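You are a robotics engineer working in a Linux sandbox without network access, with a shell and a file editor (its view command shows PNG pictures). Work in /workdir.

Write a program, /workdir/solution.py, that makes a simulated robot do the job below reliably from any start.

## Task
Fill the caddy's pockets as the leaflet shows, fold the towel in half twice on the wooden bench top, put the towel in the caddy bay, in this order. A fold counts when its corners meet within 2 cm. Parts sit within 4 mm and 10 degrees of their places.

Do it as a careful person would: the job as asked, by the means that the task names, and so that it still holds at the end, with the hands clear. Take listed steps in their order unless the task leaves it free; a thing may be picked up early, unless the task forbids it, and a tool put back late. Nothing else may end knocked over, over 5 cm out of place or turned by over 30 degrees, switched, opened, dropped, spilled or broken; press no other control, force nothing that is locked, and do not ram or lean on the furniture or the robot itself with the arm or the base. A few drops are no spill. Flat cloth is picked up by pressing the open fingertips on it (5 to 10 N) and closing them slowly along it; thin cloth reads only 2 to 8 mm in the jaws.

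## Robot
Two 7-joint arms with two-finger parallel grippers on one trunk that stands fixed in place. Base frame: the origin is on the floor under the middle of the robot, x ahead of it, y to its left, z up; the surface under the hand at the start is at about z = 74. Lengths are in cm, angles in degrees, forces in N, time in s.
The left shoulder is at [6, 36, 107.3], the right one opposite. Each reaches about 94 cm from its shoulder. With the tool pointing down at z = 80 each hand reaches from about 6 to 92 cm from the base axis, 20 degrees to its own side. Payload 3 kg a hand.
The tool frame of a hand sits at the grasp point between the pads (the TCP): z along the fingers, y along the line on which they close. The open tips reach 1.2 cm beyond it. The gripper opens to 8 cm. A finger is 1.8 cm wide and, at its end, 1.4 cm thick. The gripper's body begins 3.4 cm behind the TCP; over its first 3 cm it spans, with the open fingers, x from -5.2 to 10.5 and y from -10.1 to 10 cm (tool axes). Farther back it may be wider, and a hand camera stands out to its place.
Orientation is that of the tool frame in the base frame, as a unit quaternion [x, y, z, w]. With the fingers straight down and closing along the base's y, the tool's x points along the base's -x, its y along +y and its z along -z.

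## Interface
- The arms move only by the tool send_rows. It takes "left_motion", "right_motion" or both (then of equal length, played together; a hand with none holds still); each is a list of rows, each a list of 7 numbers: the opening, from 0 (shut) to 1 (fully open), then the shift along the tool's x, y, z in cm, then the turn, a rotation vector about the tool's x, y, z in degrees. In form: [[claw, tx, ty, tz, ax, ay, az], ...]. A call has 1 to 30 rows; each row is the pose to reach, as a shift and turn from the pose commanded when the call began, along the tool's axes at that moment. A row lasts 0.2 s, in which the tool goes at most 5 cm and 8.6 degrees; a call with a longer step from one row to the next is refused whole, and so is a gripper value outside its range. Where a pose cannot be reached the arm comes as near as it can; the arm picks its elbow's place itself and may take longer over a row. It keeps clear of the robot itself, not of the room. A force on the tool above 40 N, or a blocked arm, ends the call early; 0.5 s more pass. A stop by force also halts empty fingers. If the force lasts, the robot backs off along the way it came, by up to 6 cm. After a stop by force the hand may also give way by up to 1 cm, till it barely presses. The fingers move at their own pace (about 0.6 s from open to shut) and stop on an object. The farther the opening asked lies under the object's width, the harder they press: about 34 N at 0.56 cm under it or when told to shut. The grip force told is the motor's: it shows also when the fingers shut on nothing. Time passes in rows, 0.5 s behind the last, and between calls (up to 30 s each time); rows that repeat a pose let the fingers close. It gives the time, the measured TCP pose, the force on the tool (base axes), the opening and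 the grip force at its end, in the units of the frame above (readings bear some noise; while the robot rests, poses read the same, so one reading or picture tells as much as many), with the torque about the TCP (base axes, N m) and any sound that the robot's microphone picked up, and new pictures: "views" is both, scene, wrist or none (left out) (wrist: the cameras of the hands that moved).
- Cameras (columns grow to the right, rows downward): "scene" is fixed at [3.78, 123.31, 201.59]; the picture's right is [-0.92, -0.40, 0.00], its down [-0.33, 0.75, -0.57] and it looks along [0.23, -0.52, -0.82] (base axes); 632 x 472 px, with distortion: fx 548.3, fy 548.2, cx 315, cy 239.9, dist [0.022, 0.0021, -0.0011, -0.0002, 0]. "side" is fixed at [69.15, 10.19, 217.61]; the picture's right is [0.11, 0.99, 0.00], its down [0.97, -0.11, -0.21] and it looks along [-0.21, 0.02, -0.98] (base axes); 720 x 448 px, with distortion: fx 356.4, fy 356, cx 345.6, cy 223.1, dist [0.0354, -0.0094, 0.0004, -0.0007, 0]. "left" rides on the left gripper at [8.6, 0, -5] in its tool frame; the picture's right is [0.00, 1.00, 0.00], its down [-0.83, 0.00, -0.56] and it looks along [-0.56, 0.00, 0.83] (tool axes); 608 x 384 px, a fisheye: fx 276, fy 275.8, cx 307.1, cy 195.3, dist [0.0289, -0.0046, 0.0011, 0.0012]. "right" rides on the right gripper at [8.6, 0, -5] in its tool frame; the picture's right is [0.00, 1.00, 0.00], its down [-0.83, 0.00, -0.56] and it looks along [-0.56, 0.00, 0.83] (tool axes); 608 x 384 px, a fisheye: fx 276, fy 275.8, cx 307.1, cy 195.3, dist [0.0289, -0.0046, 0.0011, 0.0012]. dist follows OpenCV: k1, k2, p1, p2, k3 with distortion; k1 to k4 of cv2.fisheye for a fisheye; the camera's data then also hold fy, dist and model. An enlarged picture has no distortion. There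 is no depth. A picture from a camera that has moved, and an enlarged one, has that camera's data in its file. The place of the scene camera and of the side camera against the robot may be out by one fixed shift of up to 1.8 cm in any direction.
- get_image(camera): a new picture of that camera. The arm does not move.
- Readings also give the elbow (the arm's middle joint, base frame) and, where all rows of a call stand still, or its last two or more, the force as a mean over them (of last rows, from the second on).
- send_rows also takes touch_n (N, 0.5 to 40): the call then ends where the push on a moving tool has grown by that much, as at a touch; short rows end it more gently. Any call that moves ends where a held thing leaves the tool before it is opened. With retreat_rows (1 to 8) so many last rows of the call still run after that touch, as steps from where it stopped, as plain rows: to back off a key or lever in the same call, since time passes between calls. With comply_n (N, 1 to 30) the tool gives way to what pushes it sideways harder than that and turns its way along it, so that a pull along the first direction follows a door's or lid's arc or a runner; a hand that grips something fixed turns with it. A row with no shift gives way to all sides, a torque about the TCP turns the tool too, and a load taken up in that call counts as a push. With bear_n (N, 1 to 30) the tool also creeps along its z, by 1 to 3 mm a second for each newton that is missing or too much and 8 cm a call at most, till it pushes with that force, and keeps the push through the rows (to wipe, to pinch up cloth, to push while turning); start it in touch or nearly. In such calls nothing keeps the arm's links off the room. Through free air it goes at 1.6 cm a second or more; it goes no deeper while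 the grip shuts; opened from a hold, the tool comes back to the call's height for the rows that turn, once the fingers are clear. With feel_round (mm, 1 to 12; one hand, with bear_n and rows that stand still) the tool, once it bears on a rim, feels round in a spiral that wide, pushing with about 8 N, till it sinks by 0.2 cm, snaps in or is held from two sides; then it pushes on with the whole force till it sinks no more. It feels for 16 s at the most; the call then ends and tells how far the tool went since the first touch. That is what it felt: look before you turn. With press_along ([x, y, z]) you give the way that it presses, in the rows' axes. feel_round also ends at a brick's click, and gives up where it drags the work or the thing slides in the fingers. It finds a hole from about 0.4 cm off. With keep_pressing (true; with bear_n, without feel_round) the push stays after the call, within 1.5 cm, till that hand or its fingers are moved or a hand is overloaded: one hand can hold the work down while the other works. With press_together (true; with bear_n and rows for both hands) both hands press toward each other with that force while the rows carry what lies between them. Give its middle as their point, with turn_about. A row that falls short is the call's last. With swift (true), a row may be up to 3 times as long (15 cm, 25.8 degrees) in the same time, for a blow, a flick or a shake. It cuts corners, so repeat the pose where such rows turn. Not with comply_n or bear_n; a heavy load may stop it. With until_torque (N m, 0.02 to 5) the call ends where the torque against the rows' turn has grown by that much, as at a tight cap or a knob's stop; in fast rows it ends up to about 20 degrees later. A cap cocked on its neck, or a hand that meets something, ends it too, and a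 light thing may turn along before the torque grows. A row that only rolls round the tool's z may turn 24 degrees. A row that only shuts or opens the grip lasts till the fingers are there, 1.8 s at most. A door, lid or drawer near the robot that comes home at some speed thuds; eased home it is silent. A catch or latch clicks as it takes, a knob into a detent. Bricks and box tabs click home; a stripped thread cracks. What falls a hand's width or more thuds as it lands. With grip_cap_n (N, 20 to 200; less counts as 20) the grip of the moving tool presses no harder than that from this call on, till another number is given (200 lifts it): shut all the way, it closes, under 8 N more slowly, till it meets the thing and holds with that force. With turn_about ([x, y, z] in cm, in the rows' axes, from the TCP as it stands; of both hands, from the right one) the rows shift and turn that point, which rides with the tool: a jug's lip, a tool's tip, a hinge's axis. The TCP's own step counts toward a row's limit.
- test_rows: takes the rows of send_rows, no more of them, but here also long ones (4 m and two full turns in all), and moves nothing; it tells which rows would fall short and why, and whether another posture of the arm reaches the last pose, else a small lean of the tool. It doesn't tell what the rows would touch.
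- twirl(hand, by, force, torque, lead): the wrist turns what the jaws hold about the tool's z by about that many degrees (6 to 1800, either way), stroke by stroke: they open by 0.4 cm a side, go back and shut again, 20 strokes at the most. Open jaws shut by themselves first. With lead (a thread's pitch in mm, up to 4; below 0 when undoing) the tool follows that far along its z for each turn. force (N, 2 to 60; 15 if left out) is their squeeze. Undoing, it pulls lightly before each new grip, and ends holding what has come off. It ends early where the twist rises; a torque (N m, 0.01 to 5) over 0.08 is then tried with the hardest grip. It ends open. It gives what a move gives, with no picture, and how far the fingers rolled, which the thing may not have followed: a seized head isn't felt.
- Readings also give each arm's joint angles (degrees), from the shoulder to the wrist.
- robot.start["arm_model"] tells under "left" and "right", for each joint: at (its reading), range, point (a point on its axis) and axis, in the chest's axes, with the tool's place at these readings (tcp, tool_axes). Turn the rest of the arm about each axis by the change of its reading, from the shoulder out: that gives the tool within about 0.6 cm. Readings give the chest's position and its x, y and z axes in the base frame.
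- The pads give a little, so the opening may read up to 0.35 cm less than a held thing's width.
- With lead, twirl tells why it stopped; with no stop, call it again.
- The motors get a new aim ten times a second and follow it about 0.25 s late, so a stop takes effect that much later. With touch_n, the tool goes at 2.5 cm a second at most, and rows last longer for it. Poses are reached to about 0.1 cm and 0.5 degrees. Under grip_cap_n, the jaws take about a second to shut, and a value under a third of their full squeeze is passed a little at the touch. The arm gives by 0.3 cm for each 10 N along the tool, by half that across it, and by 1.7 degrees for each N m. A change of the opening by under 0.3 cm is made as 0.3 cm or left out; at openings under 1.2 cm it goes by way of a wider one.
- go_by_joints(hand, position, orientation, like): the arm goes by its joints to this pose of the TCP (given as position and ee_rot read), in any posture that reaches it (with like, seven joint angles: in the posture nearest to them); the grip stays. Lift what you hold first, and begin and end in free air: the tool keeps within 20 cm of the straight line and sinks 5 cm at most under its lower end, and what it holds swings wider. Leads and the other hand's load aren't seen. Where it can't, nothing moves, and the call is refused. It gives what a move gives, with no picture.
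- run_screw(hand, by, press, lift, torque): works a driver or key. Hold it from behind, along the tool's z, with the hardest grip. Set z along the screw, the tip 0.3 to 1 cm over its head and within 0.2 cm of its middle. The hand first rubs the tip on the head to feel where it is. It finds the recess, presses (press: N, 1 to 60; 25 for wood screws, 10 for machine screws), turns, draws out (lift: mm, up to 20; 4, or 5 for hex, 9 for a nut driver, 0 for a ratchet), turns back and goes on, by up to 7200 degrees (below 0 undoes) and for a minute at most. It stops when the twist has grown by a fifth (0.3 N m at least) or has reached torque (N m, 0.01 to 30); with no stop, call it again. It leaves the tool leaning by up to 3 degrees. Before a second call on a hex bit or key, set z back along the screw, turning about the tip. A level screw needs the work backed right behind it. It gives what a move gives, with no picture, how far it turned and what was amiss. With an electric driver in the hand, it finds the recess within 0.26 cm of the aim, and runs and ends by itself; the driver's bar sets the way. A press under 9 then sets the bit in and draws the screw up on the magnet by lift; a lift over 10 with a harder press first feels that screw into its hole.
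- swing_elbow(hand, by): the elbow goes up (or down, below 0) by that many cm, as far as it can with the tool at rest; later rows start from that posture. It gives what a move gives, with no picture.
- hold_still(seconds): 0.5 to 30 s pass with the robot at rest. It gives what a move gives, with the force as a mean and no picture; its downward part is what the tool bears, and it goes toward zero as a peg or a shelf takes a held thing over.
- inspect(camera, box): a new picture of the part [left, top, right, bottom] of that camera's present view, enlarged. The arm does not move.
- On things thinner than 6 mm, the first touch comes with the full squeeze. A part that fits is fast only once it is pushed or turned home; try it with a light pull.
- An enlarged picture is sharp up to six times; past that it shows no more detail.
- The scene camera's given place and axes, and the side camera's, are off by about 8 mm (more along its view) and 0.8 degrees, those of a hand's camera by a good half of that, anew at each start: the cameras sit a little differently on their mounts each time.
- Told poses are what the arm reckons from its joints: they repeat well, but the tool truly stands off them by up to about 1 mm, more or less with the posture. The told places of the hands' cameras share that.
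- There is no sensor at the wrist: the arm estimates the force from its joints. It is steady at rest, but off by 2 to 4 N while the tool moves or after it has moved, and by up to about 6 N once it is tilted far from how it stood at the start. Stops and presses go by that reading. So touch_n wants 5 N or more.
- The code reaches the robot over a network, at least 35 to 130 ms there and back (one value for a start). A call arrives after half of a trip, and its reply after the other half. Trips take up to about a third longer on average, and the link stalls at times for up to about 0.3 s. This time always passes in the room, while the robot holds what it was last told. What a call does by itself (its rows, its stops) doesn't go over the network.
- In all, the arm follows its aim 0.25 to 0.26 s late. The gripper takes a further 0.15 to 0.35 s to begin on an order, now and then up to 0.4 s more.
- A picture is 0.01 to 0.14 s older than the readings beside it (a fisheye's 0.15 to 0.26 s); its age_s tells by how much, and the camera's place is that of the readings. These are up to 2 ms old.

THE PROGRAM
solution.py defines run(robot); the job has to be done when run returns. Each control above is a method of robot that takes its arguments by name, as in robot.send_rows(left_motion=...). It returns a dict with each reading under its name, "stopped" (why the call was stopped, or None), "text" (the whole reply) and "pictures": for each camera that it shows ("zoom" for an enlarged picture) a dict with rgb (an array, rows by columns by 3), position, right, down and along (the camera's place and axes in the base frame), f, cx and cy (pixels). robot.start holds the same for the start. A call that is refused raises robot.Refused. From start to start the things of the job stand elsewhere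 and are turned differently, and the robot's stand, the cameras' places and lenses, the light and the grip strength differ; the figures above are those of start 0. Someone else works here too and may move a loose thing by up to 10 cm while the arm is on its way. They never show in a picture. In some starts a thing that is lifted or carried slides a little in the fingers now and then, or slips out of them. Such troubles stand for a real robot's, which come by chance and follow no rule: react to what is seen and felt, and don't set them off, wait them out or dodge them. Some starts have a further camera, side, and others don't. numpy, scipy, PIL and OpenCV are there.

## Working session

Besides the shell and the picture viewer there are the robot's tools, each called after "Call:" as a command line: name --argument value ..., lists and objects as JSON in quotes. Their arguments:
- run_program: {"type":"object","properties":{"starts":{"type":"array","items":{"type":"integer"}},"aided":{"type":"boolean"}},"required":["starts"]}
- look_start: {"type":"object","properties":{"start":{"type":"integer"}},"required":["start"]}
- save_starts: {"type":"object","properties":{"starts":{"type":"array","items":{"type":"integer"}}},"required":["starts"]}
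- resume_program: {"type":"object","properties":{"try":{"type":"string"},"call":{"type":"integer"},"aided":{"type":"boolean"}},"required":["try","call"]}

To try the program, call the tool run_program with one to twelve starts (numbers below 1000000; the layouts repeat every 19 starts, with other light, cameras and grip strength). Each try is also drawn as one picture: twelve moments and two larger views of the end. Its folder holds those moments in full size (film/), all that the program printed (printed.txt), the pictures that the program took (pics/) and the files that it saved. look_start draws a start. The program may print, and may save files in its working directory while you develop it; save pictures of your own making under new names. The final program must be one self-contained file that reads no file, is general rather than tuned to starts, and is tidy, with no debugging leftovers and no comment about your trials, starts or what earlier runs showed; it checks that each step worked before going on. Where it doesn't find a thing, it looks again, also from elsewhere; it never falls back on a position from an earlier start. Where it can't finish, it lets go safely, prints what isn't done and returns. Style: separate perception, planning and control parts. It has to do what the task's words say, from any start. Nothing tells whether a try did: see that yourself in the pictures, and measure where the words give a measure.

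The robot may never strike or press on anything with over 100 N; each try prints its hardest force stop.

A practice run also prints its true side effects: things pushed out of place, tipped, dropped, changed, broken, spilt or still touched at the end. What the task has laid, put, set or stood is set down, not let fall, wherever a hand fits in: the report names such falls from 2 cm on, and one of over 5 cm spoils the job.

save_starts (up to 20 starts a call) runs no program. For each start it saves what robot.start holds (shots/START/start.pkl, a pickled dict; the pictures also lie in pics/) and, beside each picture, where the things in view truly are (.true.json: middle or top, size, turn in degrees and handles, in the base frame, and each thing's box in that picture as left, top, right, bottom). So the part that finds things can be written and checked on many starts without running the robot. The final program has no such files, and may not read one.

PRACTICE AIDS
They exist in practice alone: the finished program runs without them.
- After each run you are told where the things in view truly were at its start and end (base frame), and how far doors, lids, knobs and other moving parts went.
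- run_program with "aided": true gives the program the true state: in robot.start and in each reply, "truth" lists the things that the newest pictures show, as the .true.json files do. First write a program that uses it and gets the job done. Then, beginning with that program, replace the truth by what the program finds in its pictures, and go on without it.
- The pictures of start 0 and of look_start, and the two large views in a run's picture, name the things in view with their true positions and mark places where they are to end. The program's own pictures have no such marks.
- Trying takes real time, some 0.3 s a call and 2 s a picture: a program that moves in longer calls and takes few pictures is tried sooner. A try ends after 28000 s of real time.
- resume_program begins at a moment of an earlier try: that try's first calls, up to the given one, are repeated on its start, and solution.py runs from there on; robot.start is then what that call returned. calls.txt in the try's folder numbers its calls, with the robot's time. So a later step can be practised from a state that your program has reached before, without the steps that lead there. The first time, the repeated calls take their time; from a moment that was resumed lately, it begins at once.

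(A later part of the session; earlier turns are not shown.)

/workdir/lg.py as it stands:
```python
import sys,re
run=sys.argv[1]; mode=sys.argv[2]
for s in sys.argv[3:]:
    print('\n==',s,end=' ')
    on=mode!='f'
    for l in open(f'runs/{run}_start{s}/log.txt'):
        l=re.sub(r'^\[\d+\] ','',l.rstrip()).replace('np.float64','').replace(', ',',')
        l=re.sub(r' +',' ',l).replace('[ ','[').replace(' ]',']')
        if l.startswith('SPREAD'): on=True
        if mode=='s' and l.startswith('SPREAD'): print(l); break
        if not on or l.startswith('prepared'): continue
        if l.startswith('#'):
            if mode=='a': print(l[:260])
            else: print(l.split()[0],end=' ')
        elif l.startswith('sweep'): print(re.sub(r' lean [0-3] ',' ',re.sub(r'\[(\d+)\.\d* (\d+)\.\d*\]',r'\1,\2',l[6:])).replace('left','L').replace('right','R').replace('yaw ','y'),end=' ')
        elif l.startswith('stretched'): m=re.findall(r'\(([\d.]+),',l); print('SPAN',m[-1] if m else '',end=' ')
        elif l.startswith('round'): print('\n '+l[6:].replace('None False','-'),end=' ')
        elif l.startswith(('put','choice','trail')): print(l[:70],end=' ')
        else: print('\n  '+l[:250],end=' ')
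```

```bash
cd /workdir; python lg.py 094 s 57 58 65 66 74 64 75 69 70 2>&1 | cut -c1-260 | head -150
```

```text
== 57 #0 
 44.6 - #1 
   52.2 stopped in row 6 (left hand): the force on the tool passed its limit at 40 N (the readings are from after the l [41.83 31.62 75.31] F[0.2 0.1 3.3] w4.02 [[2.55,0.3]] L 40,30 y-50 w0.24 #2 #3 #4 #5 R 48,26 y66 w0.24 SPAN 38.7 #6 choice [((38.2,54.2 a92 
 140.1 - #9 L 47,35 y-91 w0.3 #10 #11 #12 #13 #14 R 32,22 y166 w0.24 SPAN 43.8 #15 choice [((45.7,51.6 a88 s13/7),2.0)] #16 L 45,51 y-99 w0.24 SPAN 32.6 #17 
 243.6 - #18 L 42,38 y-85 w0.35 #19 #20 put down left #21 
 289.2 - #22 L 42,33 y-164 w0.46 #23 #24 #25 #26 put down left #27 
 341.2 - L 48,59 y-90 w0.3 #28 #29 #30 #31 put down left #32 
 397.2 - #33 L 54,60 y-63 w0.76 #34 #35 #36 put down left #37 
 447.2 - #38 L 50,62 y-9 w0.43 #39 put down left #40 
 493.3 - #41 L 39,49 y-89 w0.32 #42 #43 #44 #45 put down left #46 
 542.9 - #47 L 41,55 y-82 w0.43 #48 #49 #50 
   SHORT [[9.04,29.39]] [<[36.67 33.37 89.45] yaw -145.0 z [0. 0. -1.]>] 24.0,97.2,-16.6,48.7,9.0] | right_elbow: [20.9,-17.89,130.0] | right hand out of reach,approached as far as the arm can: row 6 (row 6: the arm would meet the other arm; short by 1 #51 
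   SHORT [[17.48,40.63]] [<[36.02 35.92 89.45] yaw -133.8 z [0. 0. -1.]>] 30.2,22.0,31.9,110.6,-11.1,42.9,-18.8] | right_elbow: [19.7,-23.0,134.01] | right hand out of reach,approached as far as the arm can: row 2 (row 2: the arm would meet the other a #52 
   SHORT [[20.42,22.53]] [<[35.48 38.53 89.45] yaw -112.9 z [0.01 0.03 -1.]>] 4,33.1,111.3,-9.6,42.6,-22.6] | right_elbow: [19.62,-23.51,134.2] | right hand out of reach,approached as far as the arm can: row 2 (row 2: the arm would meet the other arm;  #53 
   SHORT [[22.37,20.49]] [<[35.28 40.99 89.45] yaw -112.2 z [0.05 0.13 -0.99]>] 111.3,-10.3,42.1,-21.9] | right_elbow: [19.61,-23.29,134.12] | right hand out of reach,approached as far as the arm can: row 2 (row 2: the arm would meet the other arm; sho put dow
 604.8 - L 48,57 y-90 w0.35 #55 #56 #57 
   SHORT [[4.43,26.15]] [<[37.9 29.9 89.45] yaw -6.5 z [-0. 0. -1.]>] 19.7,53.2,57.7,87.2,-44.4,65.2,-62.2] | right_elbow: [30.01,-19.99,122.7] | right hand out of reach,approached as far as the arm can: row 11 (row 11: the arm would meet the other arm #58 
   SHORT [[14.41,76.76]] [<[38.39 32.34 89.45] yaw -176.0 z [0. 0. -1.]>] ,109.7,-31.9,46.8,-0.3] | right_elbow: [25.09,-26.01,131.81] | right hand out of reach,approached as far as the arm can: row 3 (row 3: the arm would meet the other arm; short by  #59 
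   SHORT [[17.05,51.48]] [<[38.64 35.05 89.45] yaw -145.5 z [0. 0. -1.]>] .9,57.5,109.9,-31.0,47.2,-6.1] | right_elbow: [25.4,-26.41,131.79] | right hand out of reach,approached as far as the arm can: row 2 (row 2: the arm would meet the other arm; sho #60 
   SHORT [[19.39,41.74]] [<[38.91 37.78 89.45] yaw -135.0 z [0.02 0.05 -1.]>] .3,109.4,-30.9,47.5,-7.2] | right_elbow: [25.41,-26.3,131.71] | right hand out of reach,approached as far as the arm can: row 2 (row 2: the arm would meet the other arm; shor #61 
   SHORT [[20.53,39.04]] [<[39.42 40.12 89.45] yaw -134.9 z [0.07 0.16 -0.98]>] 0,55.6,108.0,-31.2,46.4,-5.2] | right_elbow: [25.6,-25.59,131.31] | right hand out of reach,approached as far as the arm can: row 2 (row 2: the arm would meet the other arm put dow
  STUCK time cap 
== 58 #0 
 46.1 - #1 L 41,39 y-65 w0.23 #2 #3 R 34,25 y115 w0.82 SPAN 34.4 #4 choice [] #5 
 114.3 - #6 L 58,60 y-155 w0.31 #7 #8 #9 #10 #11 #12 R 41,36 y64 lean 5 w0.66 SPAN 32.2 #13 choice [] #14 
 189.8 - #15 L 59,62 y7 w0.7 #16 #17 #18 #19 #20 put down left #21 
 245.1 - #22 L 53,37 y-118 w0.74 #23 #24 #25 #26 put down left #27 
 295.6 - L 47,61 y-90 w0.82 #28 #29 #30 #31 put down left #32 
 345.1 - #33 L 50,33 y-14 w0.35 #34 #35 R 37,26 y123 w0.27 SPAN 32.6 #36 choice [] #37 
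 413.4 - #38 L 44,65 y-102 w0.7 #39 #40 #41 #42 #43 R 47,25 y85 w0.59 SPAN 40.8 #44 choice [] #45 
 486.1 - #46 L 56,64 y-110 w0.43 #47 #48 #49 #50 #51 #52 #53 R 43,27 y160 w0.82 SPAN 40.5 #54 choice [] #55 
 567.1 - #56 L 63,62 y-55 w0.66 #57 #58 #59 R 34,24 y125 w0.31 SPAN 33.9 #60 choice [] #61 
 634.2 ((40.5,63.4 a99 s16/27),(38.1,24.1 a94 s33/22)) False #62 R 38,25 y92 w0.27 #63 L 40,63 y-142 w0.2 SPAN 38.4 
  STUCK time cap 
== 65 #0 
 47.9 - #1 L 61,26 y-110 w0.78 #2 #3 #4 R 42,17 y25 w0.21 SPAN 41.0 #5 choice [((44.8,45.1 a88 s17/6),1.2)] #6 L 44,45 y-97 w0.27 SPAN 34.1 #7 
 151.7 - #8 L 60,52 y-43 w0.39 #9 #10 R 33,14 y121 w0.72 SPAN 34.0 #11 choice [] #12 
 221.7 - #13 L 43,41 y-111 w0.24 #14 #15 #16 R 33,9 y178 w0.33 SPAN 40.2 #17 choice [((40.8,41.1 a95 s19/28),1.6)] #18 L 40,41 y-101 w0.27 SPAN 31.7 #19 
 319.7 ((36.8,48.5 a88 s22/26),(52.1,13.0 a94 s17/2)) False #20 L 36,48 y-118 w0.24 #21 #22 #23 #24 #25 R 47,17 y52 w0.24 SPAN 36.6 #26 choice [] #27 
 395.4 ((34.4,51.7 a94 s26/38),(36.5,13.8 a94 s38/24)) False #28 R 36,15 y89 w0.33 #29 L 33,49 y-124 w0.27 SPAN 36.0 #30 
 446.5 - #31 L 36,54 y-138 w0.24 #32 #33 #34 #35 #36 #37 #38 R 45,17 y14 w0.27 SPAN 40.9 #39 choice [((40.0,42.6 a94 s24/15),1.0)] #40 L 40,42 y-109 w0.27 SPAN 33.9 #41 
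 553.6 - #42 L 43,49 y-120 w1.29 #43 #44 #45 #46 #47 R 33,13 y150 w0.33 SPAN 40.0 #48 choice [((41.8,42.8 a98 s18/28),1.5)] #49 L 41,42 y-109 w0.27 SPAN 32.2 
  STUCK time cap 
== 66 #0 
 45.5 - #1 L 54,39 y-136 w0.61 #2 put down left #3 
 91.9 - #4 L 51,72 y-1 w1.06 #5 put down left #6 
 137.0 - #7 L 38,56 y-88 w0.23 #8 #9 #10 #11 put down left #12 
 186.7 - #13 L 45,47 y-54 w0.42 #14 #15 #16 #17 #18 #19 #20 put down left #21 
 244.2 - L 47,70 y-90 w0.61 #22 #23 #24 #25 #26 #27 put down left #28 
 304.9 - #29 L 52,72 y-2 w0.42 #30 #31 #32 #33 #34 #35 put down left #36 
 364.3 - #37 L 42,71 y-126 w0.72 #38 #39 #40 #41 #42 #43 put down left #44 
 420.9 - #45 L 37,43 y-27 w0.76 #46 #47 #48 #49 R 41,38 y235 lean 17 w0.3 
   SHORT [[17.15,18.87],[17.14,109.7]] [<[39.06 60.4 108.] yaw 90.0 z [0. -0.3 -0.95]>,<[39.06 35.23 108.] yaw -90.0 z [0. 0.3 -0.95]>] ,-40.5,79.7,-124.1] | right_elbow: [18.82,-6.0,109.08] | right hand out of reach,approached as far as the arm can: r put dow
 489.3 - #51 L 45,44 y3 w0.3 #52 #53 #54 
   SHORT [[13.59,8.98]] [<[34.2 38.67 89.45] yaw -89.6 z [0.01 0.02 -1.]>] rip_force: 0.0 | right_joint angles: [38.9,34.3,29.1,90.9,-14.7,50.2,-19.1] | right_elbow: [22.0,-17.99,129.39] | right hand out of reach,approached as far as the arm can: row 2 #55 
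   SHORT [[13.54,17.31]] [<[35.17 40.73 89.45] yaw -109.5 z [0.04 0.11 -0.99]>] rce: 0.0 | right_joint angles: [41.3,36.4,27.7,88.2,-15.8,50.9,-15.4] | right_elbow: [22.0,-16.91,128.41] | right hand out of reach,approached as far as the arm can: row 2  #56 
   SHORT [[15.1,17.33]] [<[35.67 42.73 89.45] yaw -109.3 z [0.08 0.21 -0.97]>] ight_joint angles: [40.8,36.2,28.1,88.9,-15.4,49.7,-15.8] | right_elbow: [21.99,-17.01,128.51] | right hand out of reach,approached as far as the arm can: row 2 (row 2: the  #57 #58
 557.3 - L 49,67 y-90 w0.8 #62 #63 #64 #65 #66 #67 put down left #68 
 618.5 - #69 L 42,40 y-43 w0.3 #70 #71 #72 #73 #74 #75 put down left 
  STUCK time cap 
== 74 #0 
 46.7 - #1 L 38,29 y-22 w0.35 #2 #3 #4 #5 R 48,25 y85 w0.32 SPAN 37.1 #6 choice [] #7 
 117.3 - #8 L 35,55 y-107 w0.26 #9 #10 R 32,20 y165 w0.35 SPAN 34.5 #11 choice [] #12 
 182.8 - #13 L 59,62 y-44 w0.26 #14 #15 #16 #17 #18 #19 #20 R 40,28 y162 w0.54 SPAN 38.9 #21 choice [((40.8,55.0 a111 s7/30),1.8)] #22 L 40,54 y-112 w0.29 SPAN 34.2 #23 
 286.2 - #24 L 37,56 y-106 w0.29 #25 #26 R 46,25 y67 w1.02 SPAN 33.0 #27 choice [] #28 
 353.8 - L 38,56 y-90 w0.29 #29 #30 #31 #32 #33 R 49,26 y55 w0.29 SPAN 44.7 #34 choice [((46.1,56.9 a92 s11/5),1.1)] #35 L 46,56 y-103 w0.26 SPAN 35.7 #36 
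 461.8 - #37 L 43,44 y-97 w0.29 #38 #39 #40 #41 #42 #43 #44 #45 R 43,27 y10 w0.32 SPAN 46.4 #46 choice [] #47 
 542.6 - #48 L 60,66 y-30 w0.45 #49 #50 R 33,24 y136 w0.48 SPAN 34.4 #51 choice [] #52 
 611.0 ((46.1,62.2 a100 s4/24),(43.7,23.9 a89 s29/17)) False #53 R 43,24 y98 w1.15 #54 L 45,61 y-137 w0.35 SPAN 36.3 
  STUCK time cap 
== 64 #0 
 44.4 - #1 L 60,39 y-116 w0.48 #2 #3 #4 R 39,26 y42 w0.62 SPAN 32.9 #5 choice [] #6 
 114.5 - #7 L 39,58 y-106 w0.25 #8 #9 #10 #11 #12 R 41,26 y40 w0.23 SPAN 35.4 #13 choice [] #14 
 187.9 ((34.2,65.4 a90 s24/37),(35.7,25.8 a110 s4/25)) False #15 R 36,26 y134 w0.33 #16 L 34,64 y-134 w0.2 SPAN 36.3 #17 
 236.9 ((34.0,60.5 a99 s26/37),(38.4,23.6 a104 s37/19)) False #18 L 60,63 y-43 w0.23 #19 #20 #21 R 32,18 y24 w0.65 SPAN 44.2 #22 choice [((43.0,55.3 a97 s17/17),1.0)] #23 L 43,55 y-103 w0.25 SPAN 35.5 #24 
 332.6 - L 42,58 y-90 w0.23 #25 #26 R 34,25 y105 w0.29 SPAN 33.1 #27 choice [] #28 
 400.1 ((36.2,65.0 a92 s23/39),(35.5,25.3 a86 s39/22)) True SPREAD 400.1 taut True

== 75 #0 
 48.7 - #1 L 40,51 y-157 w0.23 #2 #3 #4 #5 #6 #7 #8 R 39,27 y22 w0.19 SPAN 42.0 #9 choice [] #10 
 133.7 - #11 
   140.8 stopped in row 6 (left hand): the force on the tool passed its limit at 40 N (the readings are from after the l [42.25 38.6 75.32] F[0.7 1. 4.5] w4.03 [[2.59,0.19]] L 40,38 y-86 w0.3 #12 #13 #14 put down left #15 
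 187.5 - #16 L 37,49 y-96 w0.27 #17 #18 #19 #20 #21 R 38,28 y143 w0.3 SPAN 37.3 #22 choice [] #23 
 265.4 - #24 L 60,66 y-31 w0.27 #25 #26 #27 #28 #29 #30 R 33,24 y145 w0.23 SPAN 43.9 #31 choice [((40.8,57.5 a94 s26/14),0.2)] #32 L 40,57 y-108 w0.27 SPAN 34.2 #33 
 369.3 ((36.3,66.9 a93 s22/39),(34.8,27.6 a98 s39/23)) True SPREAD 369.3 taut False

== 69 #0 
 50.2 - #1 L 37,31 y-48 w0.25 #2 #3 R 32,22 y167 w0.25 SPAN 32.6 #4 choice [] #5 
 121.4 - #6 L 35,59 y-131 w0.23 #7 #8 #9 R 32,25 y126 w0.3 SPAN 36.1 #10 choice [] #11 
 191.8 - #12 L 36,58 y-123 w0.25 #13 #14 #15 R 34,25 y115 w0.23 SPAN 36.1 #16 choice [] #17 
 262.5 ((36.0,64.0 a90 s23/39),(38.4,24.7 a103 s38/21)) True SPREAD 262.5 taut False

== 70 #0 
 46.7 - #1 
   54.9 stopped in row 7 (left hand): the force on the tool passed its limit at 40 N (the readings are from after the l [40.63 34.84 75.36] F[-0.7 0.4 -1.1] w3.45 [[2.21,0.5]] L 38,33 y-45 w0.25 #2 #3 #4 #5 #6 R 48,25 y75 w0.42 SPAN 42.2 #7 choice [] #8 
 127.0 ((39.7,60.5 a86 s20/28),(54.2,23.7 a91 s9/9)) False #9 L 39,60 y-114 w0.2 #10 #11 #12 #13 #14 #15 #16 R 41,27 y21 w0.2 SPAN 45.0 #17 choice [((44.1,57.9 a94 s16/16),0.5)] #18 L 44,58 y-110 w0.25 SPAN 34.7 #19 
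 235.0 ((36.4,63.4 a91 s24/22),(48.1,25.5 a85 s27/10)) False #20 R 46,26 y116 w0.2 #21 L 36,61 y-119 w0.28 SPAN 37.9 #22 
 286.0 ((36.5,66.4 a98 s25/39),(35.4,27.5 a94 s38/26)) True SPREAD 286.0 taut True
```

```bash
cd /workdir; cat src/e_towel.py; cat src/d_towel.py; cat r_x.py r_t1.py
```

```text
# ======================================================================================
# Planning: poses and pinches for the towel
# ======================================================================================

TOWEL_LONG, TOWEL_SHORT = 39.2, 27.3
HOLD_YAW = {'left': -90.0, 'right': 90.0}       # jaws closing along x, cameras on the outer sides
WRIST_BACK, WRIST_ASIDE = 20.7, 8.8             # the wrist's middle, from the TCP
RIDGE = 4.8                                     # the opening from which a ridge is gathered
SCOOP_TILT, SCOOP_PITCH = 45.0, 16.0            # how the tool leans to take the towel from the bench's edge
OVERHANG = 2.4                                  # how far the towel juts out for that


def at_height(point, height):
    return vec(*point[:2], TABLE + height)


def in_reach(hand, pose):
    x, y, z = pose.inv()(SHOULDERS[hand]) + WRIST_BACK * Z
    return 21.0 < np.hypot(np.hypot(x, y) - WRIST_ASIDE, z) < 71.0


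def least_lean(hand, R, points, axis, most):
    """A tool's orientation, leaned about an axis by as little as brings some points within reach; or None."""
    turns = (turn(axis, angle) @ R for angle in sorted(range(-most, most + 1), key=abs))
    return next((R for R in turns if all(in_reach(hand, Pose(point, R)) for point in points)), None)


def cloth_pose(hand, point, yaw=None, pitch=0.0, roll=0.0):
    """A downward tool at a point. It leans, and then stays back, as far as the arm's reach demands."""
    upright = turn(Y, roll) @ tool_turn(HOLD_YAW[hand] if yaw is None else yaw, pitch)
    for near in point - np.arange(0, 20, 0.5)[:, None] * X:
        R = least_lean(hand, upright, [near], np.cross(Z, near - SHOULDERS[hand]), 30)
        if R is not None:
            return Pose(near, R)
    return Pose(point, upright)


def abreast(point, span, roll=0.0):
    """Poses of the hands side by side, the right one at a point. Close together, they lean away from each other."""
    pitch = -np.clip(2 * (34 - span), 0, 25)
    return {hand: cloth_pose(hand, point + span * (hand == 'left') * Y, pitch=pitch, roll=roll) for hand in HANDS}


def scoop_pose(lower_tip, opening, tilt=SCOOP_TILT, pitch=SCOOP_PITCH):
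    """The left tool tilted toward the robot, by its lower finger's tip. The arm needs the pitch to tilt it there."""
    R = turn(Y, -tilt) @ tool_turn(90, pitch)
    return Pose(lower_tip + opening / 2 * turn(Y, -tilt) @ X - (TIP + 0.2) * R[:, 2], R)


def yaw_along(way, near):
    """The yaw, nearest to a given one, at which the jaws close along a direction."""
    return near + wrap(heading(way) - 90 - near, 180)


@dataclass(eq=False)
class Pinch:
    """One finger pins the cloth, the other sweeps its edge in from outside and presses it against the first."""
    hand: str
    edge: np.ndarray        # where the sweep meets the edge, at the height of what the cloth lies on
    way: np.ndarray         # from the pinning finger toward the sweeping one
    yaw: float
    depth: float = 4.8
    margin: float = 1.0
    step: float = 0.2       # the pinning finger stands this much higher than the other
    travel: float = 1.0     # the sweeping finger's share of the closing

    @property
    def opening(self):
        return self.depth + self.margin

    def point(self, closed=0.0, lift=0.0):
        """Where the TCP is when the jaws have closed by this share."""
        return self.edge + self.way * ((0.5 + closed * (0.5 - self.travel)) * self.opening - self.depth) + (TIP + 0.1 + lift) * Z

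    def turn(self):
        """The tool's orientation, or None where the arm doesn't get there with both fingers down."""
        R = tool_turn(self.yaw)
        R = least_lean(self.hand, R, [self.point(0), self.point(1), self.point(0, 5)], R[:, 1], 22)
        return None if R is None else turn(np.cross(Z, self.way), np.degrees(self.step / (self.opening + 1))) @ R

    def pose(self, closed=0.0, lift=0.0):
        return Pose(self.point(closed, lift), self.turn)

    def fits(self, relief):
        return (self.turn is not None and self.edge[0] > BENCH_EDGE + 1.5
                and relief.clearance(self.pose(lift=0.3)(hand_points(self.opening))) > 0.2)


def ridge_pinch(hand, point, way, yaw):
    """Both fingers stand on the cloth and close evenly, raising a ridge through a point."""
    return Pinch(hand, point, way, yaw_along(way, yaw), depth=RIDGE / 2, margin=RIDGE / 2, step=0.0, travel=0.5)


def corner_pinch(hand, corner, relief, step=0.2):
    """The best pinch of a corner that keeps clear of all else, or None."""
    inside, pinches = corner.tip - 1.7 * corner.outward, []
    for yaw in middle_yaw(hand, corner.tip) + np.arange(-135, 136, 10):
        way = turn(Z, yaw) @ Y
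        way = way * np.sign(way @ corner.outward)
        pinch = Pinch(hand, inside + way * (way @ (corner.tip - inside)), way, yaw, step=step)
        askew = angle_between(way, corner.outward)
        if askew < 50 and pinch.fits(relief):
            pinches.append((askew / 45 + angle_between(pinch.turn[:, 2], -Z) / 10 + abs(yaw - HOLD_YAW[hand]) / 120, pinch))
    return min(pinches, key=lambda rated: rated[0])[1] if pinches else None


@dataclass(eq=False)
class Edge:
    """The towel's long edge on the near side, by its two corners."""
    outline: Outline
    left: Corner
    right: Corner

    @property
    def along(self):
        return unit(self.left.tip - self.right.tip)

    @property
    def shortfall(self):
        return TOWEL_LONG - np.linalg.norm(self.left.tip - self.right.tip)

    @property
    def is_flat(self):
        """Does the towel lie flat from this edge to beyond its midline, as its corners and sides tell?"""
        return (abs(self.shortfall) < 1.2 and max(self.left.doubt, self.right.doubt) < 0.8
                and min(self.left.straight[0], self.right.straight[1]) > 17)

    def midline_pinches(self, relief):
        """Pinches of both ends of the towel's long midline, or None."""
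        inward, pinches = np.cross(self.along, Z), []
        for hand, corner, way in (('left', self.left, -self.along), ('right', self.right, self.along)):
            end = self.outline.closest_point(corner.tip + (TOWEL_SHORT / 2 - 0.45) * inward)
            choice = (ridge_pinch(hand, end + inset * way, -inward, HOLD_YAW[hand]) for inset in (1.6, 2.4, 3.2))
            pinches.append(next((pinch for pinch in choice if pinch.fits(relief)), None))
        return pinches if all(pinches) else None


def near_edge(outline):
    """The towel's long edge, if it lies straight and faces the robot; else None."""
    for left, right in itertools.permutations(outline.all_corners, 2):
        edge = Edge(outline, left, right)
        if (-1.5 < edge.shortfall < 2.4 and angle_between(edge.along, Y) < 30 and max(left.doubt, right.doubt) < 2.2
                and angle_between(left.sides[1], -edge.along) < 30 and outline.bulge(left, right) < 2.8):
            return edge
    return None


def is_folded(outline):
    """Does the towel lie in a neat rectangle, half its size or less?"""
    return outline.area < 0.55 * TOWEL_LONG * TOWEL_SHORT and Sheet(outline, X).notches.max() < 2.6


# ======================================================================================
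# Perception: the towel
# ======================================================================================

CELL_CM = 0.2
BENCH_GRID = np.stack(np.meshgrid(np.arange(24, 84, CELL_CM), np.arange(-20, 100, CELL_CM), [TABLE + 0.15],
                                  indexing='ij'), -1)[:, :, 0]


def round_brush(radius):
    return cv2.getStructuringElement(cv2.MORPH_ELLIPSE, (2 * int(radius / CELL_CM) + 1,) * 2)


def in_sight(view, solids, height):
    """The cells of BENCH_GRID that a view shows, with some solids (each given by its corners) in the way."""
    eye, hidden = view.pose.p, np.zeros(BENCH_GRID.shape[:2], np.uint8)
    for corners in solids:
        spots = eye + (corners - eye) * (BENCH_GRID[0, 0, 2] + height - eye[2]) / np.minimum(corners[:, 2:] - eye[2], -1)
        cells = np.int32(((spots - BENCH_GRID[0, 0])[:, 1::-1] / CELL_CM).round())
        cv2.fillConvexPoly(hidden, cv2.convexHull(cells), 1)
    return (sample(view.clear, view.project(BENCH_GRID + height * Z)) > 0.5) & (cv2.dilate(hidden, round_brush(0.2)) == 0)


def towel_mask(view, seen, height):
    """The cells of BENCH_GRID in which a view shows the towel: red cloth, and the pale stripes that adjoin it."""
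    r, g, b = np.moveaxis(sample(view.rgb, view.project(BENCH_GRID + height * Z)) + 6, -1, 0)
    red = np.uint8(seen & (r - g > 0.2 * r + 8) & (g - b < 0.21 * (r - g)) & (b - g < 0.4 * (r - g)))
    red = cv2.morphologyEx(red, cv2.MORPH_OPEN, round_brush(0.4))
    pale = seen & (r * b > 0.96 * g * g) & (r > 1.06 * g) & (g - b < 0.14 * r) & (r > 70)
    cloth = cv2.morphologyEx(red | pale & cv2.dilate(red, round_brush(1.0)), cv2.MORPH_OPEN, round_brush(0.2))
    return cv2.morphologyEx(cloth, cv2.MORPH_CLOSE, round_brush(0.8)) > 0


def find_towel(views, caddy, height=0.0):
    """The towel's outline. From two sides, its raised parts count where they stand."""
    walls = [caddy(solid.corners) for solid in CADDY_BODY[1:]]
    seen = np.array([in_sight(view, walls, height) for view in views])
    masks = np.array([towel_mask(view, cells, height) for view, cells in zip(views, seen)])
    return Outline(ndimage.binary_fill_holes(largest_patch(masks.any(0) & (masks | ~seen).all(0))), seen.any(0))


@dataclass(eq=False)
class Corner:
    """A convex corner of the towel's outline."""
    tip: np.ndarray
    sides: np.ndarray       # the directions in which the outline leaves the tip: clockwise, anticlockwise
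    straight: np.ndarray    # how far the outline runs straight along each of them

    @property
    def angle(self):
        return angle_between(*self.sides)

    @property
    def outward(self):
        return -unit(self.sides.sum(0))

    @property
    def doubt(self):
        """Near 0 for what looks like a true corner of the cloth, lying flat."""
        return max(self.angle - 92, (88 - self.angle) / 3, 0) / 15 + np.maximum(7 - self.straight, 0).sum() / 6

    def __repr__(self): return f'({self.tip[0]:.1f},{self.tip[1]:.1f} a{self.angle:.0f} s{self.straight[0]:.0f}/{self.straight[1]:.0f})'  # DEV


class Outline:
    """The towel's outline on the bench: points at even spacing, anticlockwise."""

    def __init__(self, mask, seen):
        self.mask, self.area = mask, mask.sum() * CELL_CM ** 2
        self.points = np.zeros((0, 3))
        self.all_corners, self.corners = [], []     # the second list leaves out those that may be partly hidden
        if self.area < 10:
            return
        ring = max(cv2.findContours(np.uint8(mask), cv2.RETR_EXTERNAL, cv2.CHAIN_APPROX_NONE)[0], key=len)[:, 0]
        ring = ndimage.gaussian_filter1d(BENCH_GRID[ring[:, 1], ring[:, 0]], 1.0, axis=0, mode='wrap')
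        ring = ring if np.cross(ring, np.roll(ring, -1, 0))[:, 2].sum() > 0 else ring[::-1]
        along = np.r_[0, np.cumsum(np.linalg.norm(np.roll(ring, -1, 0) - ring, axis=1))]
        self.points = np.stack([np.interp(np.arange(0, along[-1], CELL_CM), along[:-1], axis, period=along[-1])
                                for axis in ring.T], -1)
        span = int(3.0 / CELL_CM)
        back, ahead = (unit(np.roll(self.points, shift, 0) - self.points) for shift in (span, -span))
        bend = np.degrees(np.arctan2(np.cross(ahead, back)[:, 2], -(ahead * back).sum(1)))
        peaks = (bend > 40) & (bend == ndimage.maximum_filter1d(bend, 2 * span, mode='wrap'))
        cells = (self.points - BENCH_GRID[0, 0])[:, 1::-1] / CELL_CM
        free = sample(cv2.erode(np.float32(seen), round_brush(0.6), borderValue=0), cells) > 0.5
        self.all_corners = [self._corner(index) for index in np.flatnonzero(peaks)]
        self.corners = list(itertools.compress(self.all_corners, free[peaks]))

    def _corner(self, index):
        ring = np.roll(self.points, -index, 0)
        runs = [ring[:len(ring) // 2:-1], ring[:len(ring) // 2]]
        lines = [fit_line(run[int(0.8 / CELL_CM):int(5.0 / CELL_CM)]) for run in runs]
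        (start, way), (other_start, other_way) = lines
        tip = start + way * np.cross(other_start - start, other_way)[2] / (np.cross(way, other_way)[2] + 1e-9)
        tip = tip if np.linalg.norm(tip - ring[0]) < 0.9 else ring[0]
        return Corner(tip, np.array([way, other_way]), np.array([straight_length(run) for run in runs]))

    def nearest(self, point, within):
        """The corner nearest to a point, or None."""
        near = [corner for corner in self.corners if np.linalg.norm((corner.tip - point)[:2]) < within]
        return min(near, key=lambda corner: np.linalg.norm(corner.tip - point), default=None)

    def closest_point(self, point):
        return self.points[np.linalg.norm(self.points - point, axis=1).argmin()]

    def bulge(self, first, second):
        """How far the outline strays from the straight line between two corners."""
        return max(np.linalg.norm(self.closest_point(point) - point) for point in np.linspace(first.tip, second.tip, 20))

    def inner_points(self):
        """Points well inside the outline, from the near left to the far right."""
        inner = ndimage.distance_transform_edt(self.mask)[::5, ::5] * CELL_CM > 2.8
        return sorted(BENCH_GRID[::5, ::5][inner], key=lambda point: point[0] - point[1])

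    def extent(self, way):
        """How far the outline reaches back and forth along a direction."""
        return np.percentile(self.points @ way, (4, 96))


class Sheet:
    """The rectangle that the folded towel fills; its first side is the one nearest to a given direction."""

    def __init__(self, outline, near):
        angle = cv2.minAreaRect(np.float32(outline.points[:, :2]))[2]
        self.along = turn(Z, heading(near) + wrap(angle - heading(near), 90)) @ X
        self.across = np.cross(self.along, Z)
        axes = np.array([self.along, self.across])
        extents = np.array([outline.extent(way) for way in axes])
        self.middle, self.size = extents.mean(1) @ axes + outline.points[0, 2] * Z, np.ptp(extents, axis=1)
        self.notches = np.array([np.linalg.norm(outline.closest_point(spot) - spot)
                                 for spot in itertools.starmap(self.spot, itertools.product((-1, 1), repeat=2))])

    def spot(self, along, across):
        """A point on the sheet; -1 and 1 stand for its edges."""
        return self.middle + (along * self.size[0] * self.along + across * self.size[1] * self.across) / 2

    def __repr__(self): return f'sheet {self.middle[:2]} h{heading(self.along):.0f} size {self.size} notch {self.notches}'  # DEV


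def fit_line(points):
    """A point on the line that fits some points best, and its direction from the first toward the last."""
    way = np.linalg.svd(points - points.mean(0), full_matrices=False)[2][0]
    return points.mean(0), way * np.sign(way @ (points[-1] - points[0]))


def straight_length(run):
    """How far a run of points keeps close to its chord."""
    for end in range(10, len(run), 3):
        chord = run[end] - run[3]
        if abs(np.cross(run[3:end] - run[3], unit(chord))[:, 2]).max() > 0.35 + 0.02 * np.linalg.norm(chord):
            return np.linalg.norm(run[end - 3] - run[0])
    return np.linalg.norm(run[-1] - run[0])


def find_bench_edge(views, y_from, y_to):
    """The x of the wooden bench's near edge, by each of the views that show it from over the bench."""
    strip = BENCH_GRID[:int(16 / CELL_CM), (BENCH_GRID[0, :, 1] > y_from) & (BENCH_GRID[0, :, 1] < y_to)] - 0.15 * Z
    edges = []
    for view in views:
        rgb = sample(view.rgb, view.project(strip))
        rise = ndimage.gaussian_filter1d(np.percentile(rgb[..., 1] - rgb[..., 2], 65, axis=1), 1.5, order=1)
        top = int(rise.argmax())
        if rise[top] > 3 and view.pose.p[0] > strip[top, 0, 0] + 2:
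            near = slice(max(top - 3, 0), top + 4)
            edges.append(np.average(strip[near, 0, 0], weights=np.maximum(rise[near], 0) ** 2))
    return edges
def closeups(cloth, tag, target, views):
    for i, (yaw, slant, dist) in enumerate(views):
        v = cloth.view_from(target, yaw, slant, dist)
        pickle.dump((v.raw, v.told.p, v.told.R, v.tool.p, v.tool.R, v.width if hasattr(v, 'width') else v.opening, target, TOWEL(cloth.arms)), open(f'c_{tag}_{i}.pkl', 'wb'))
def run(robot):
    arms = Arms(robot); cloth = quick_scene(arms); cloth.cap = 640
    s, f = Spreading(cloth), Folding(cloth)
    n = int(os.getcwd().split('start')[-1])
    try:
        for cycle in range(4):
            cloth.cap = 640; f.taut = (n + cycle) % 3 > 0
            pinches = s.run(); LOG('SPREAD', arms.reply['time_s'], 'taut', f.taut); cloth.cap = 1e9
            ok = f.fold_lengthwise(pinches); cloth.put_down()
            strip = f.measure(22, Y, 0.15)
            if not (ok and strip and strip.size[1] < 17): continue
            for _ in range(3):
                ok = f.fold_across(strip); cloth.put_down()
                packet = f.measure(30 if ok else 22, X if ok else Y, 0.5 if ok else 0.15)
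                if ok: break
                strip = packet
            if not (ok and packet and packet.size[1] < 16 and packet.size[0] < 22): continue
            closeups(cloth, f'p{cycle}', packet.spot(-1, -1), [(-60, 10, 22), (-160, 50, 26), (-100, 55, 26)])
            cloth.check_caddy()
            ok = f.stow(packet); cloth.put_down()
            f.measure(-10, X, 1.1)
            cloth.check_caddy(); LOG('CYCLE END', arms.reply['time_s'])
            if arms.reply['time_s'] > 520: break
    except Stuck as e: LOG('STUCK', e)
    except Exception: LOG(__import__('traceback').format_exc())

def quick_scene(arms):
    k = Kitting(arms); arms.go('left', PARKING['left'])
    first, caddy = k.sight_caddy(); middle = caddy((0, -20, 2))
    views = [first] + [k.view_from(middle + offset, *angles) for offset, *angles in (((0, 0, 0), -60, 40, 32), ((0, -2, 0), 90, 48, 32), ((11, -1, 0), 130, 15, 27))]
    scene = Scene(calibrate(views, caddy)); scene.leaflet = find_leaflet(views, scene.caddy)
    f = Cloth(arms, scene); f.prepare(); arms.wall = f.wall
    pickle.dump((scene.caddy.p, scene.caddy.R, scene.leaflet and scene.leaflet.p, scene.bare, scene.clutter, f.wall, {h: (m.error, m.gain) for h, m in arms.mounts.items()}), open('state.pkl', 'wb'))
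    return f
def restore(arms, run):
    p, R, leaf, bare, clutter, wall, mounts = pickle.load(open(f'/workdir/runs/{run}/state.pkl', 'rb'))
    scene = Scene(Pose(p, R), leaflet=None if leaf is None else Pose(leaf), bare=bare, clutter=clutter)
    for h, (e, g) in mounts.items(): arms.mounts[h].error, arms.mounts[h].gain = e, g
    f = Cloth(arms, scene); f.note_caddy(scene.caddy); arms.wall = f.wall; f.edges = [30.42]
    return f
def variant():
    n = int(open('/workdir/variant.txt').read()); open('/workdir/variant.txt', 'w').write(str(n + 1)); return n
```

```bash
cd /workdir; cat mont.py; cat lg.py; ls runs/094_start57 | head -100 | tr '\n' ' '; python mont.py v/m.png 8 240 0 runs/094_start57/o{00..55}.png
```

```text
import sys,glob
from PIL import Image, ImageDraw
def mont(files,out,n=3,w=600,rot=0,label=True):
    ims=[]
    for f in files:
        im=Image.open(f).convert('RGB') if isinstance(f,str) else Image.fromarray(f)
        if rot: im=im.rotate(rot,expand=True)
        im=im.resize((w,int(im.height*w/im.width)),Image.LANCZOS)
        if label and isinstance(f,str): ImageDraw.Draw(im).text((3,3),f.split('/')[-1][:-4],fill=(255,0,255),font_size=16)
        ims.append(im)
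    h=max(i.height for i in ims); m=(len(ims)+n-1)//n
    M=Image.new('RGB',(w*min(n,len(ims)),h*m))
    for i,im in enumerate(ims): M.paste(im,((i%n)*w,(i//n)*h))
    M.save(out,quality=90)
if __name__=='__main__':
    mont(sys.argv[5:],sys.argv[1],int(sys.argv[2]),int(sys.argv[3]),int(sys.argv[4]))
import sys,re
run=sys.argv[1]; mode=sys.argv[2]
for s in sys.argv[3:]:
    print('\n==',s,end=' ')
    on=mode!='f'
    for l in open(f'runs/{run}_start{s}/log.txt'):
        l=re.sub(r'^\[\d+\] ','',l.rstrip()).replace('np.float64','').replace(', ',',')
        l=re.sub(r' +',' ',l).replace('[ ','[').replace(' ]',']')
        if l.startswith('SPREAD'): on=True
        if mode=='s' and l.startswith('SPREAD'): print(l); break
        if not on or l.startswith('prepared'): continue
        if l.startswith('#'):
            if mode=='a': print(l[:260])
            else: print(l.split()[0],end=' ')
        elif l.startswith('sweep'): print(re.sub(r' lean [0-3] ',' ',re.sub(r'\[(\d+)\.\d* (\d+)\.\d*\]',r'\1,\2',l[6:])).replace('left','L').replace('right','R').replace('yaw ','y'),end=' ')
        elif l.startswith('stretched'): m=re.findall(r'\(([\d.]+),',l); print('SPAN',m[-1] if m else '',end=' ')
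        elif l.startswith('round'): print('\n '+l[6:].replace('None False','-'),end=' ')
        elif l.startswith(('put','choice','trail')): print(l[:70],end=' ')
        else: print('\n  '+l[:250],end=' ')
calls.txt film film.png log.txt o00.png o01.png o02.png o03.png o04.png o05.png o06.png o07.png o08.png o09.png o10.png o11.png o12.png o13.png o14.png o15.png o16.png o17.png o18.png o19.png o20.png o21.png o22.png o23.png o24.png o25.png o26.png o27.png o28.png o29.png o30.png o31.png o32.png o33.png o34.png o35.png o36.png o37.png o38.png o39.png o40.png o41.png o42.png o43.png o44.png o45.png o46.png o47.png o48.png o49.png o50.png o51.png o52.png o53.png o54.png o55.png o56.png o57.png o58.png o59.png o60.png o61.png pics printed.txt solution.py state.pkl 
```

View /workdir/v/m.png

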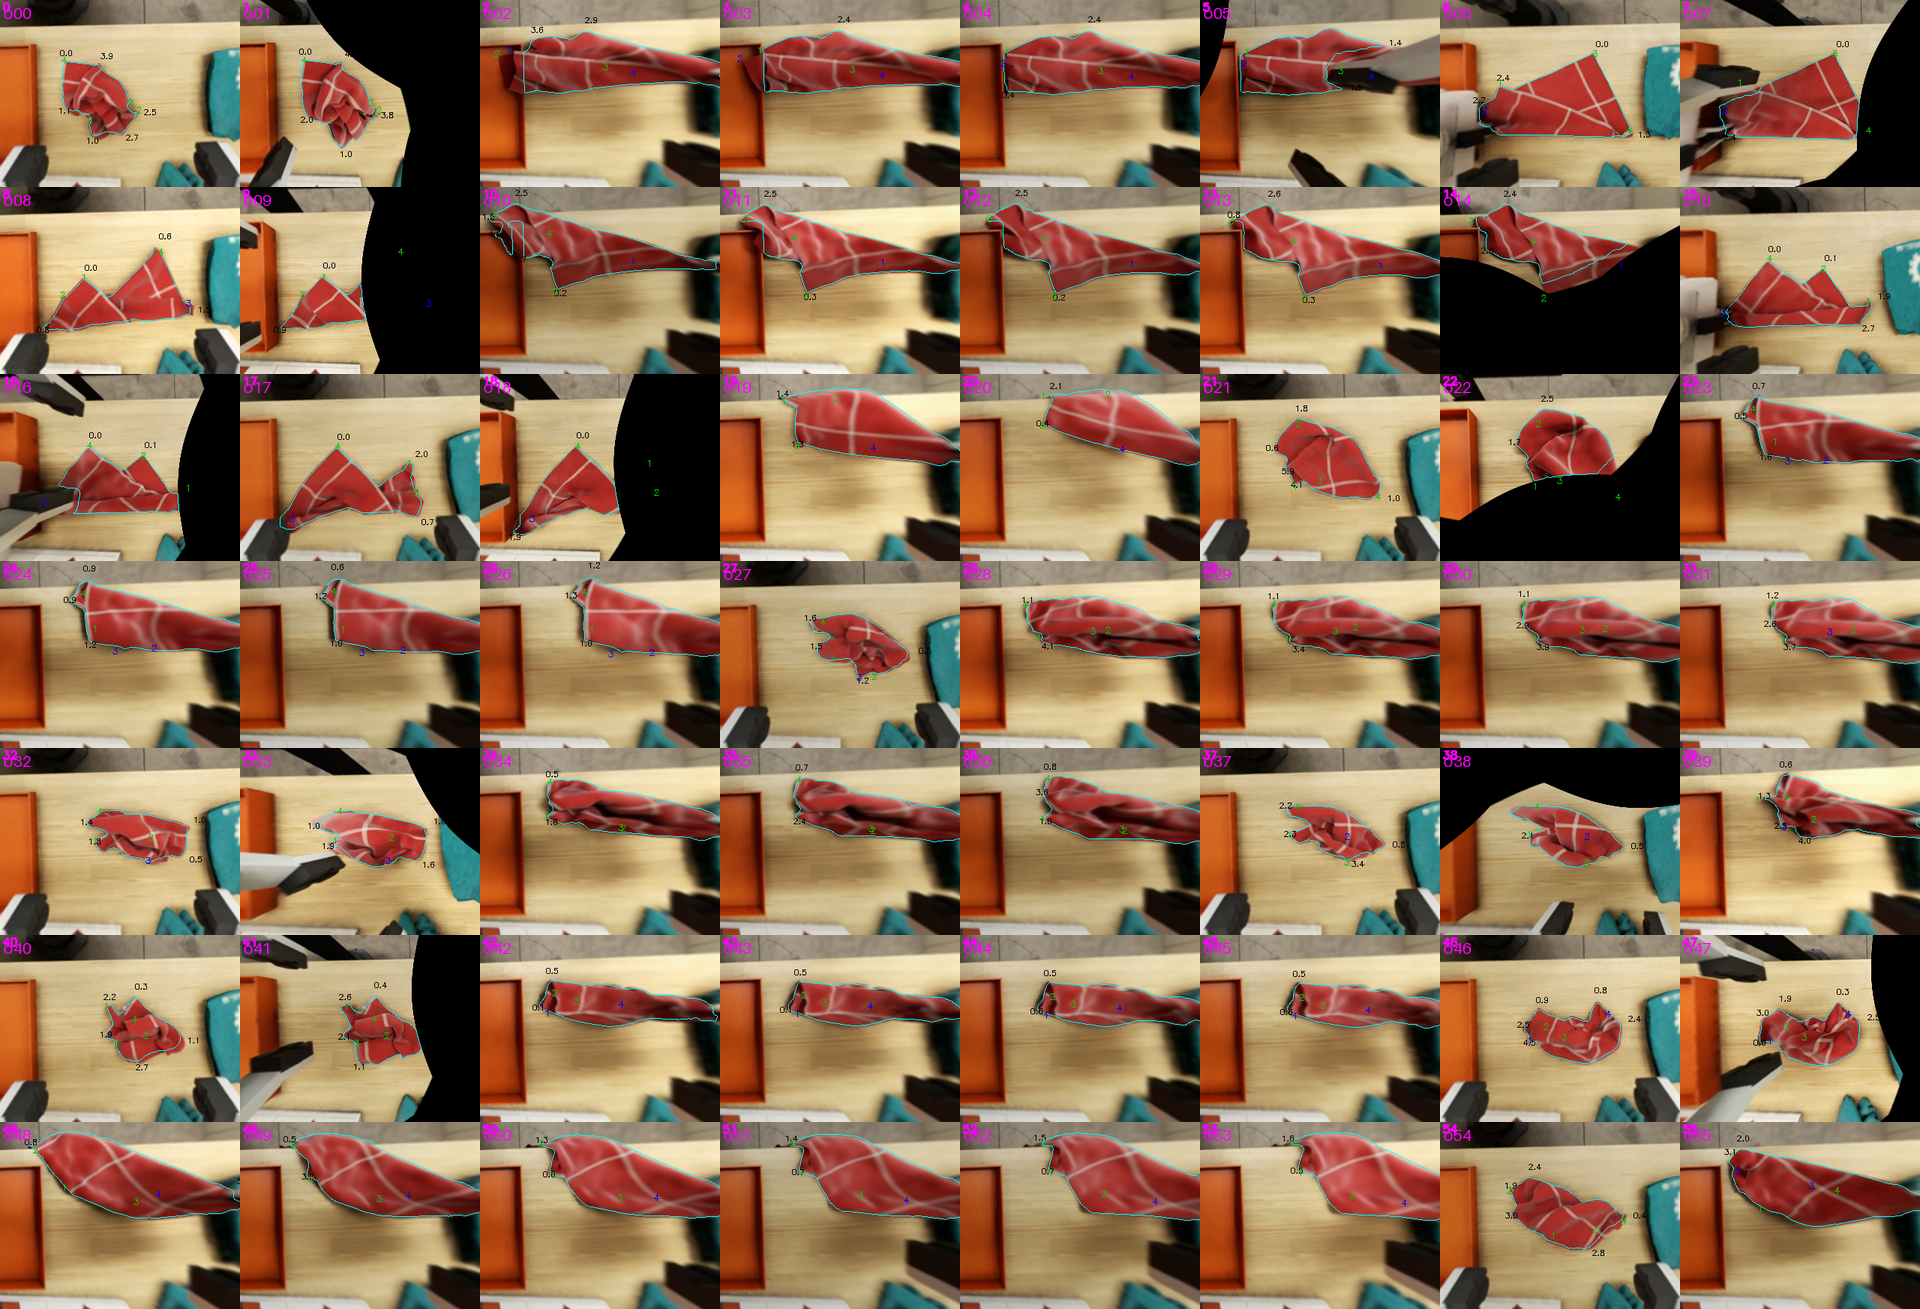

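```bash
cd /workdir; python mont.py v/m.png 8 240 0 runs/094_start58/o{00..63}.png; python mont.py v/m2.png 8 240 0 runs/094_start65/o{00..49}.png; python mont.py v/m3.png 8 240 0 runs/094_start74/o{00..54}.png; grep -n "def SHOW" -A32 src/a_head.py | head -70
```

```text
102:def SHOW(arms, view=None, o=None):  # DEV
103-    if view is None: view = arms.look('left')  # DEV
104-    C = TOWEL(arms); k = 1.0  # DEV
105-    im = np.clip(sample(view.rgb, view.project(BENCH_GRID)), 0, 255).astype(np.uint8)  # DEV
106-    px = lambda p: (int(round((p[1] + 20) / CELL_CM)), int(round((p[0] - 24) / CELL_CM)))  # DEV
107-    for p in o.points if o else []: im[min(px(p)[1], 299), min(px(p)[0], 599)] = (0, 255, 255)  # DEV
108-    for c in o.corners if o else []: cv2.putText(im, f'{c.doubt:.1f}', px(c.tip + 2 * c.outward), 0, .35, (0, 0, 0), 1)  # DEV
109-    for i, c in enumerate(C if C is not None else []): cv2.putText(im, str(i + 1), px(c + (1, -.8, 0)), 0, .4, (0, 200, 0) if c[2] < 76 else (0, 0, 255), 1)  # DEV
110-    y0 = int((getattr(arms, 'wall', 23) + 10) / CELL_CM); im = im[:250, y0:y0 + 320].copy(); n = len(SHOWN); SHOWN.append(n)  # DEV
111-    cv2.putText(im, str(n), (3, 14), 0, .5, (255, 0, 255), 2); cv2.imwrite(f'o{n:02d}.png', im[..., ::-1])  # DEV
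112-    LOG(f'#{n}', arms.reply['time_s'], None if C is None else C.tolist(), f'area {o.area:.0f} {o.corners}' if o else '')  # DEV
113-def MARK(arms, tag, *more):  # DEV
114-    if tag[0].islower(): arms.look('left')  # DEV
115-    C = TOWEL(arms)  # DEV
116-    if C is None: return LOG('@', tag, 'unseen')  # DEV
117-    d = lambda i, j: round(float(np.linalg.norm(C[i] - C[j])), 1)  # DEV
118-    LOG('@', tag, f'pairs {d(0, 1)} {d(2, 3)} max {max(d(i, j) for i in range(4) for j in range(i))}', C.tolist(), *more)  # DEV
119-def REL(arms, tag):  # DEV
120-    C = TOWEL(arms)  # DEV
121-    if C is None: return LOG('@', tag, 'unseen')  # DEV
122-    d = lambda i, j: round(float(np.linalg.norm(C[i] - C[j])), 1)  # DEV
123-    LOG('@', tag, f'| pairs {d(0, 1)} {d(2, 3)} max {max(d(i, j) for i in range(4) for j in range(i))}', C[0, :2].round(1).tolist(), (C - C[0] * (1, 1, 0) - (0, 0, 74)).round(1).tolist())  # DEV
```

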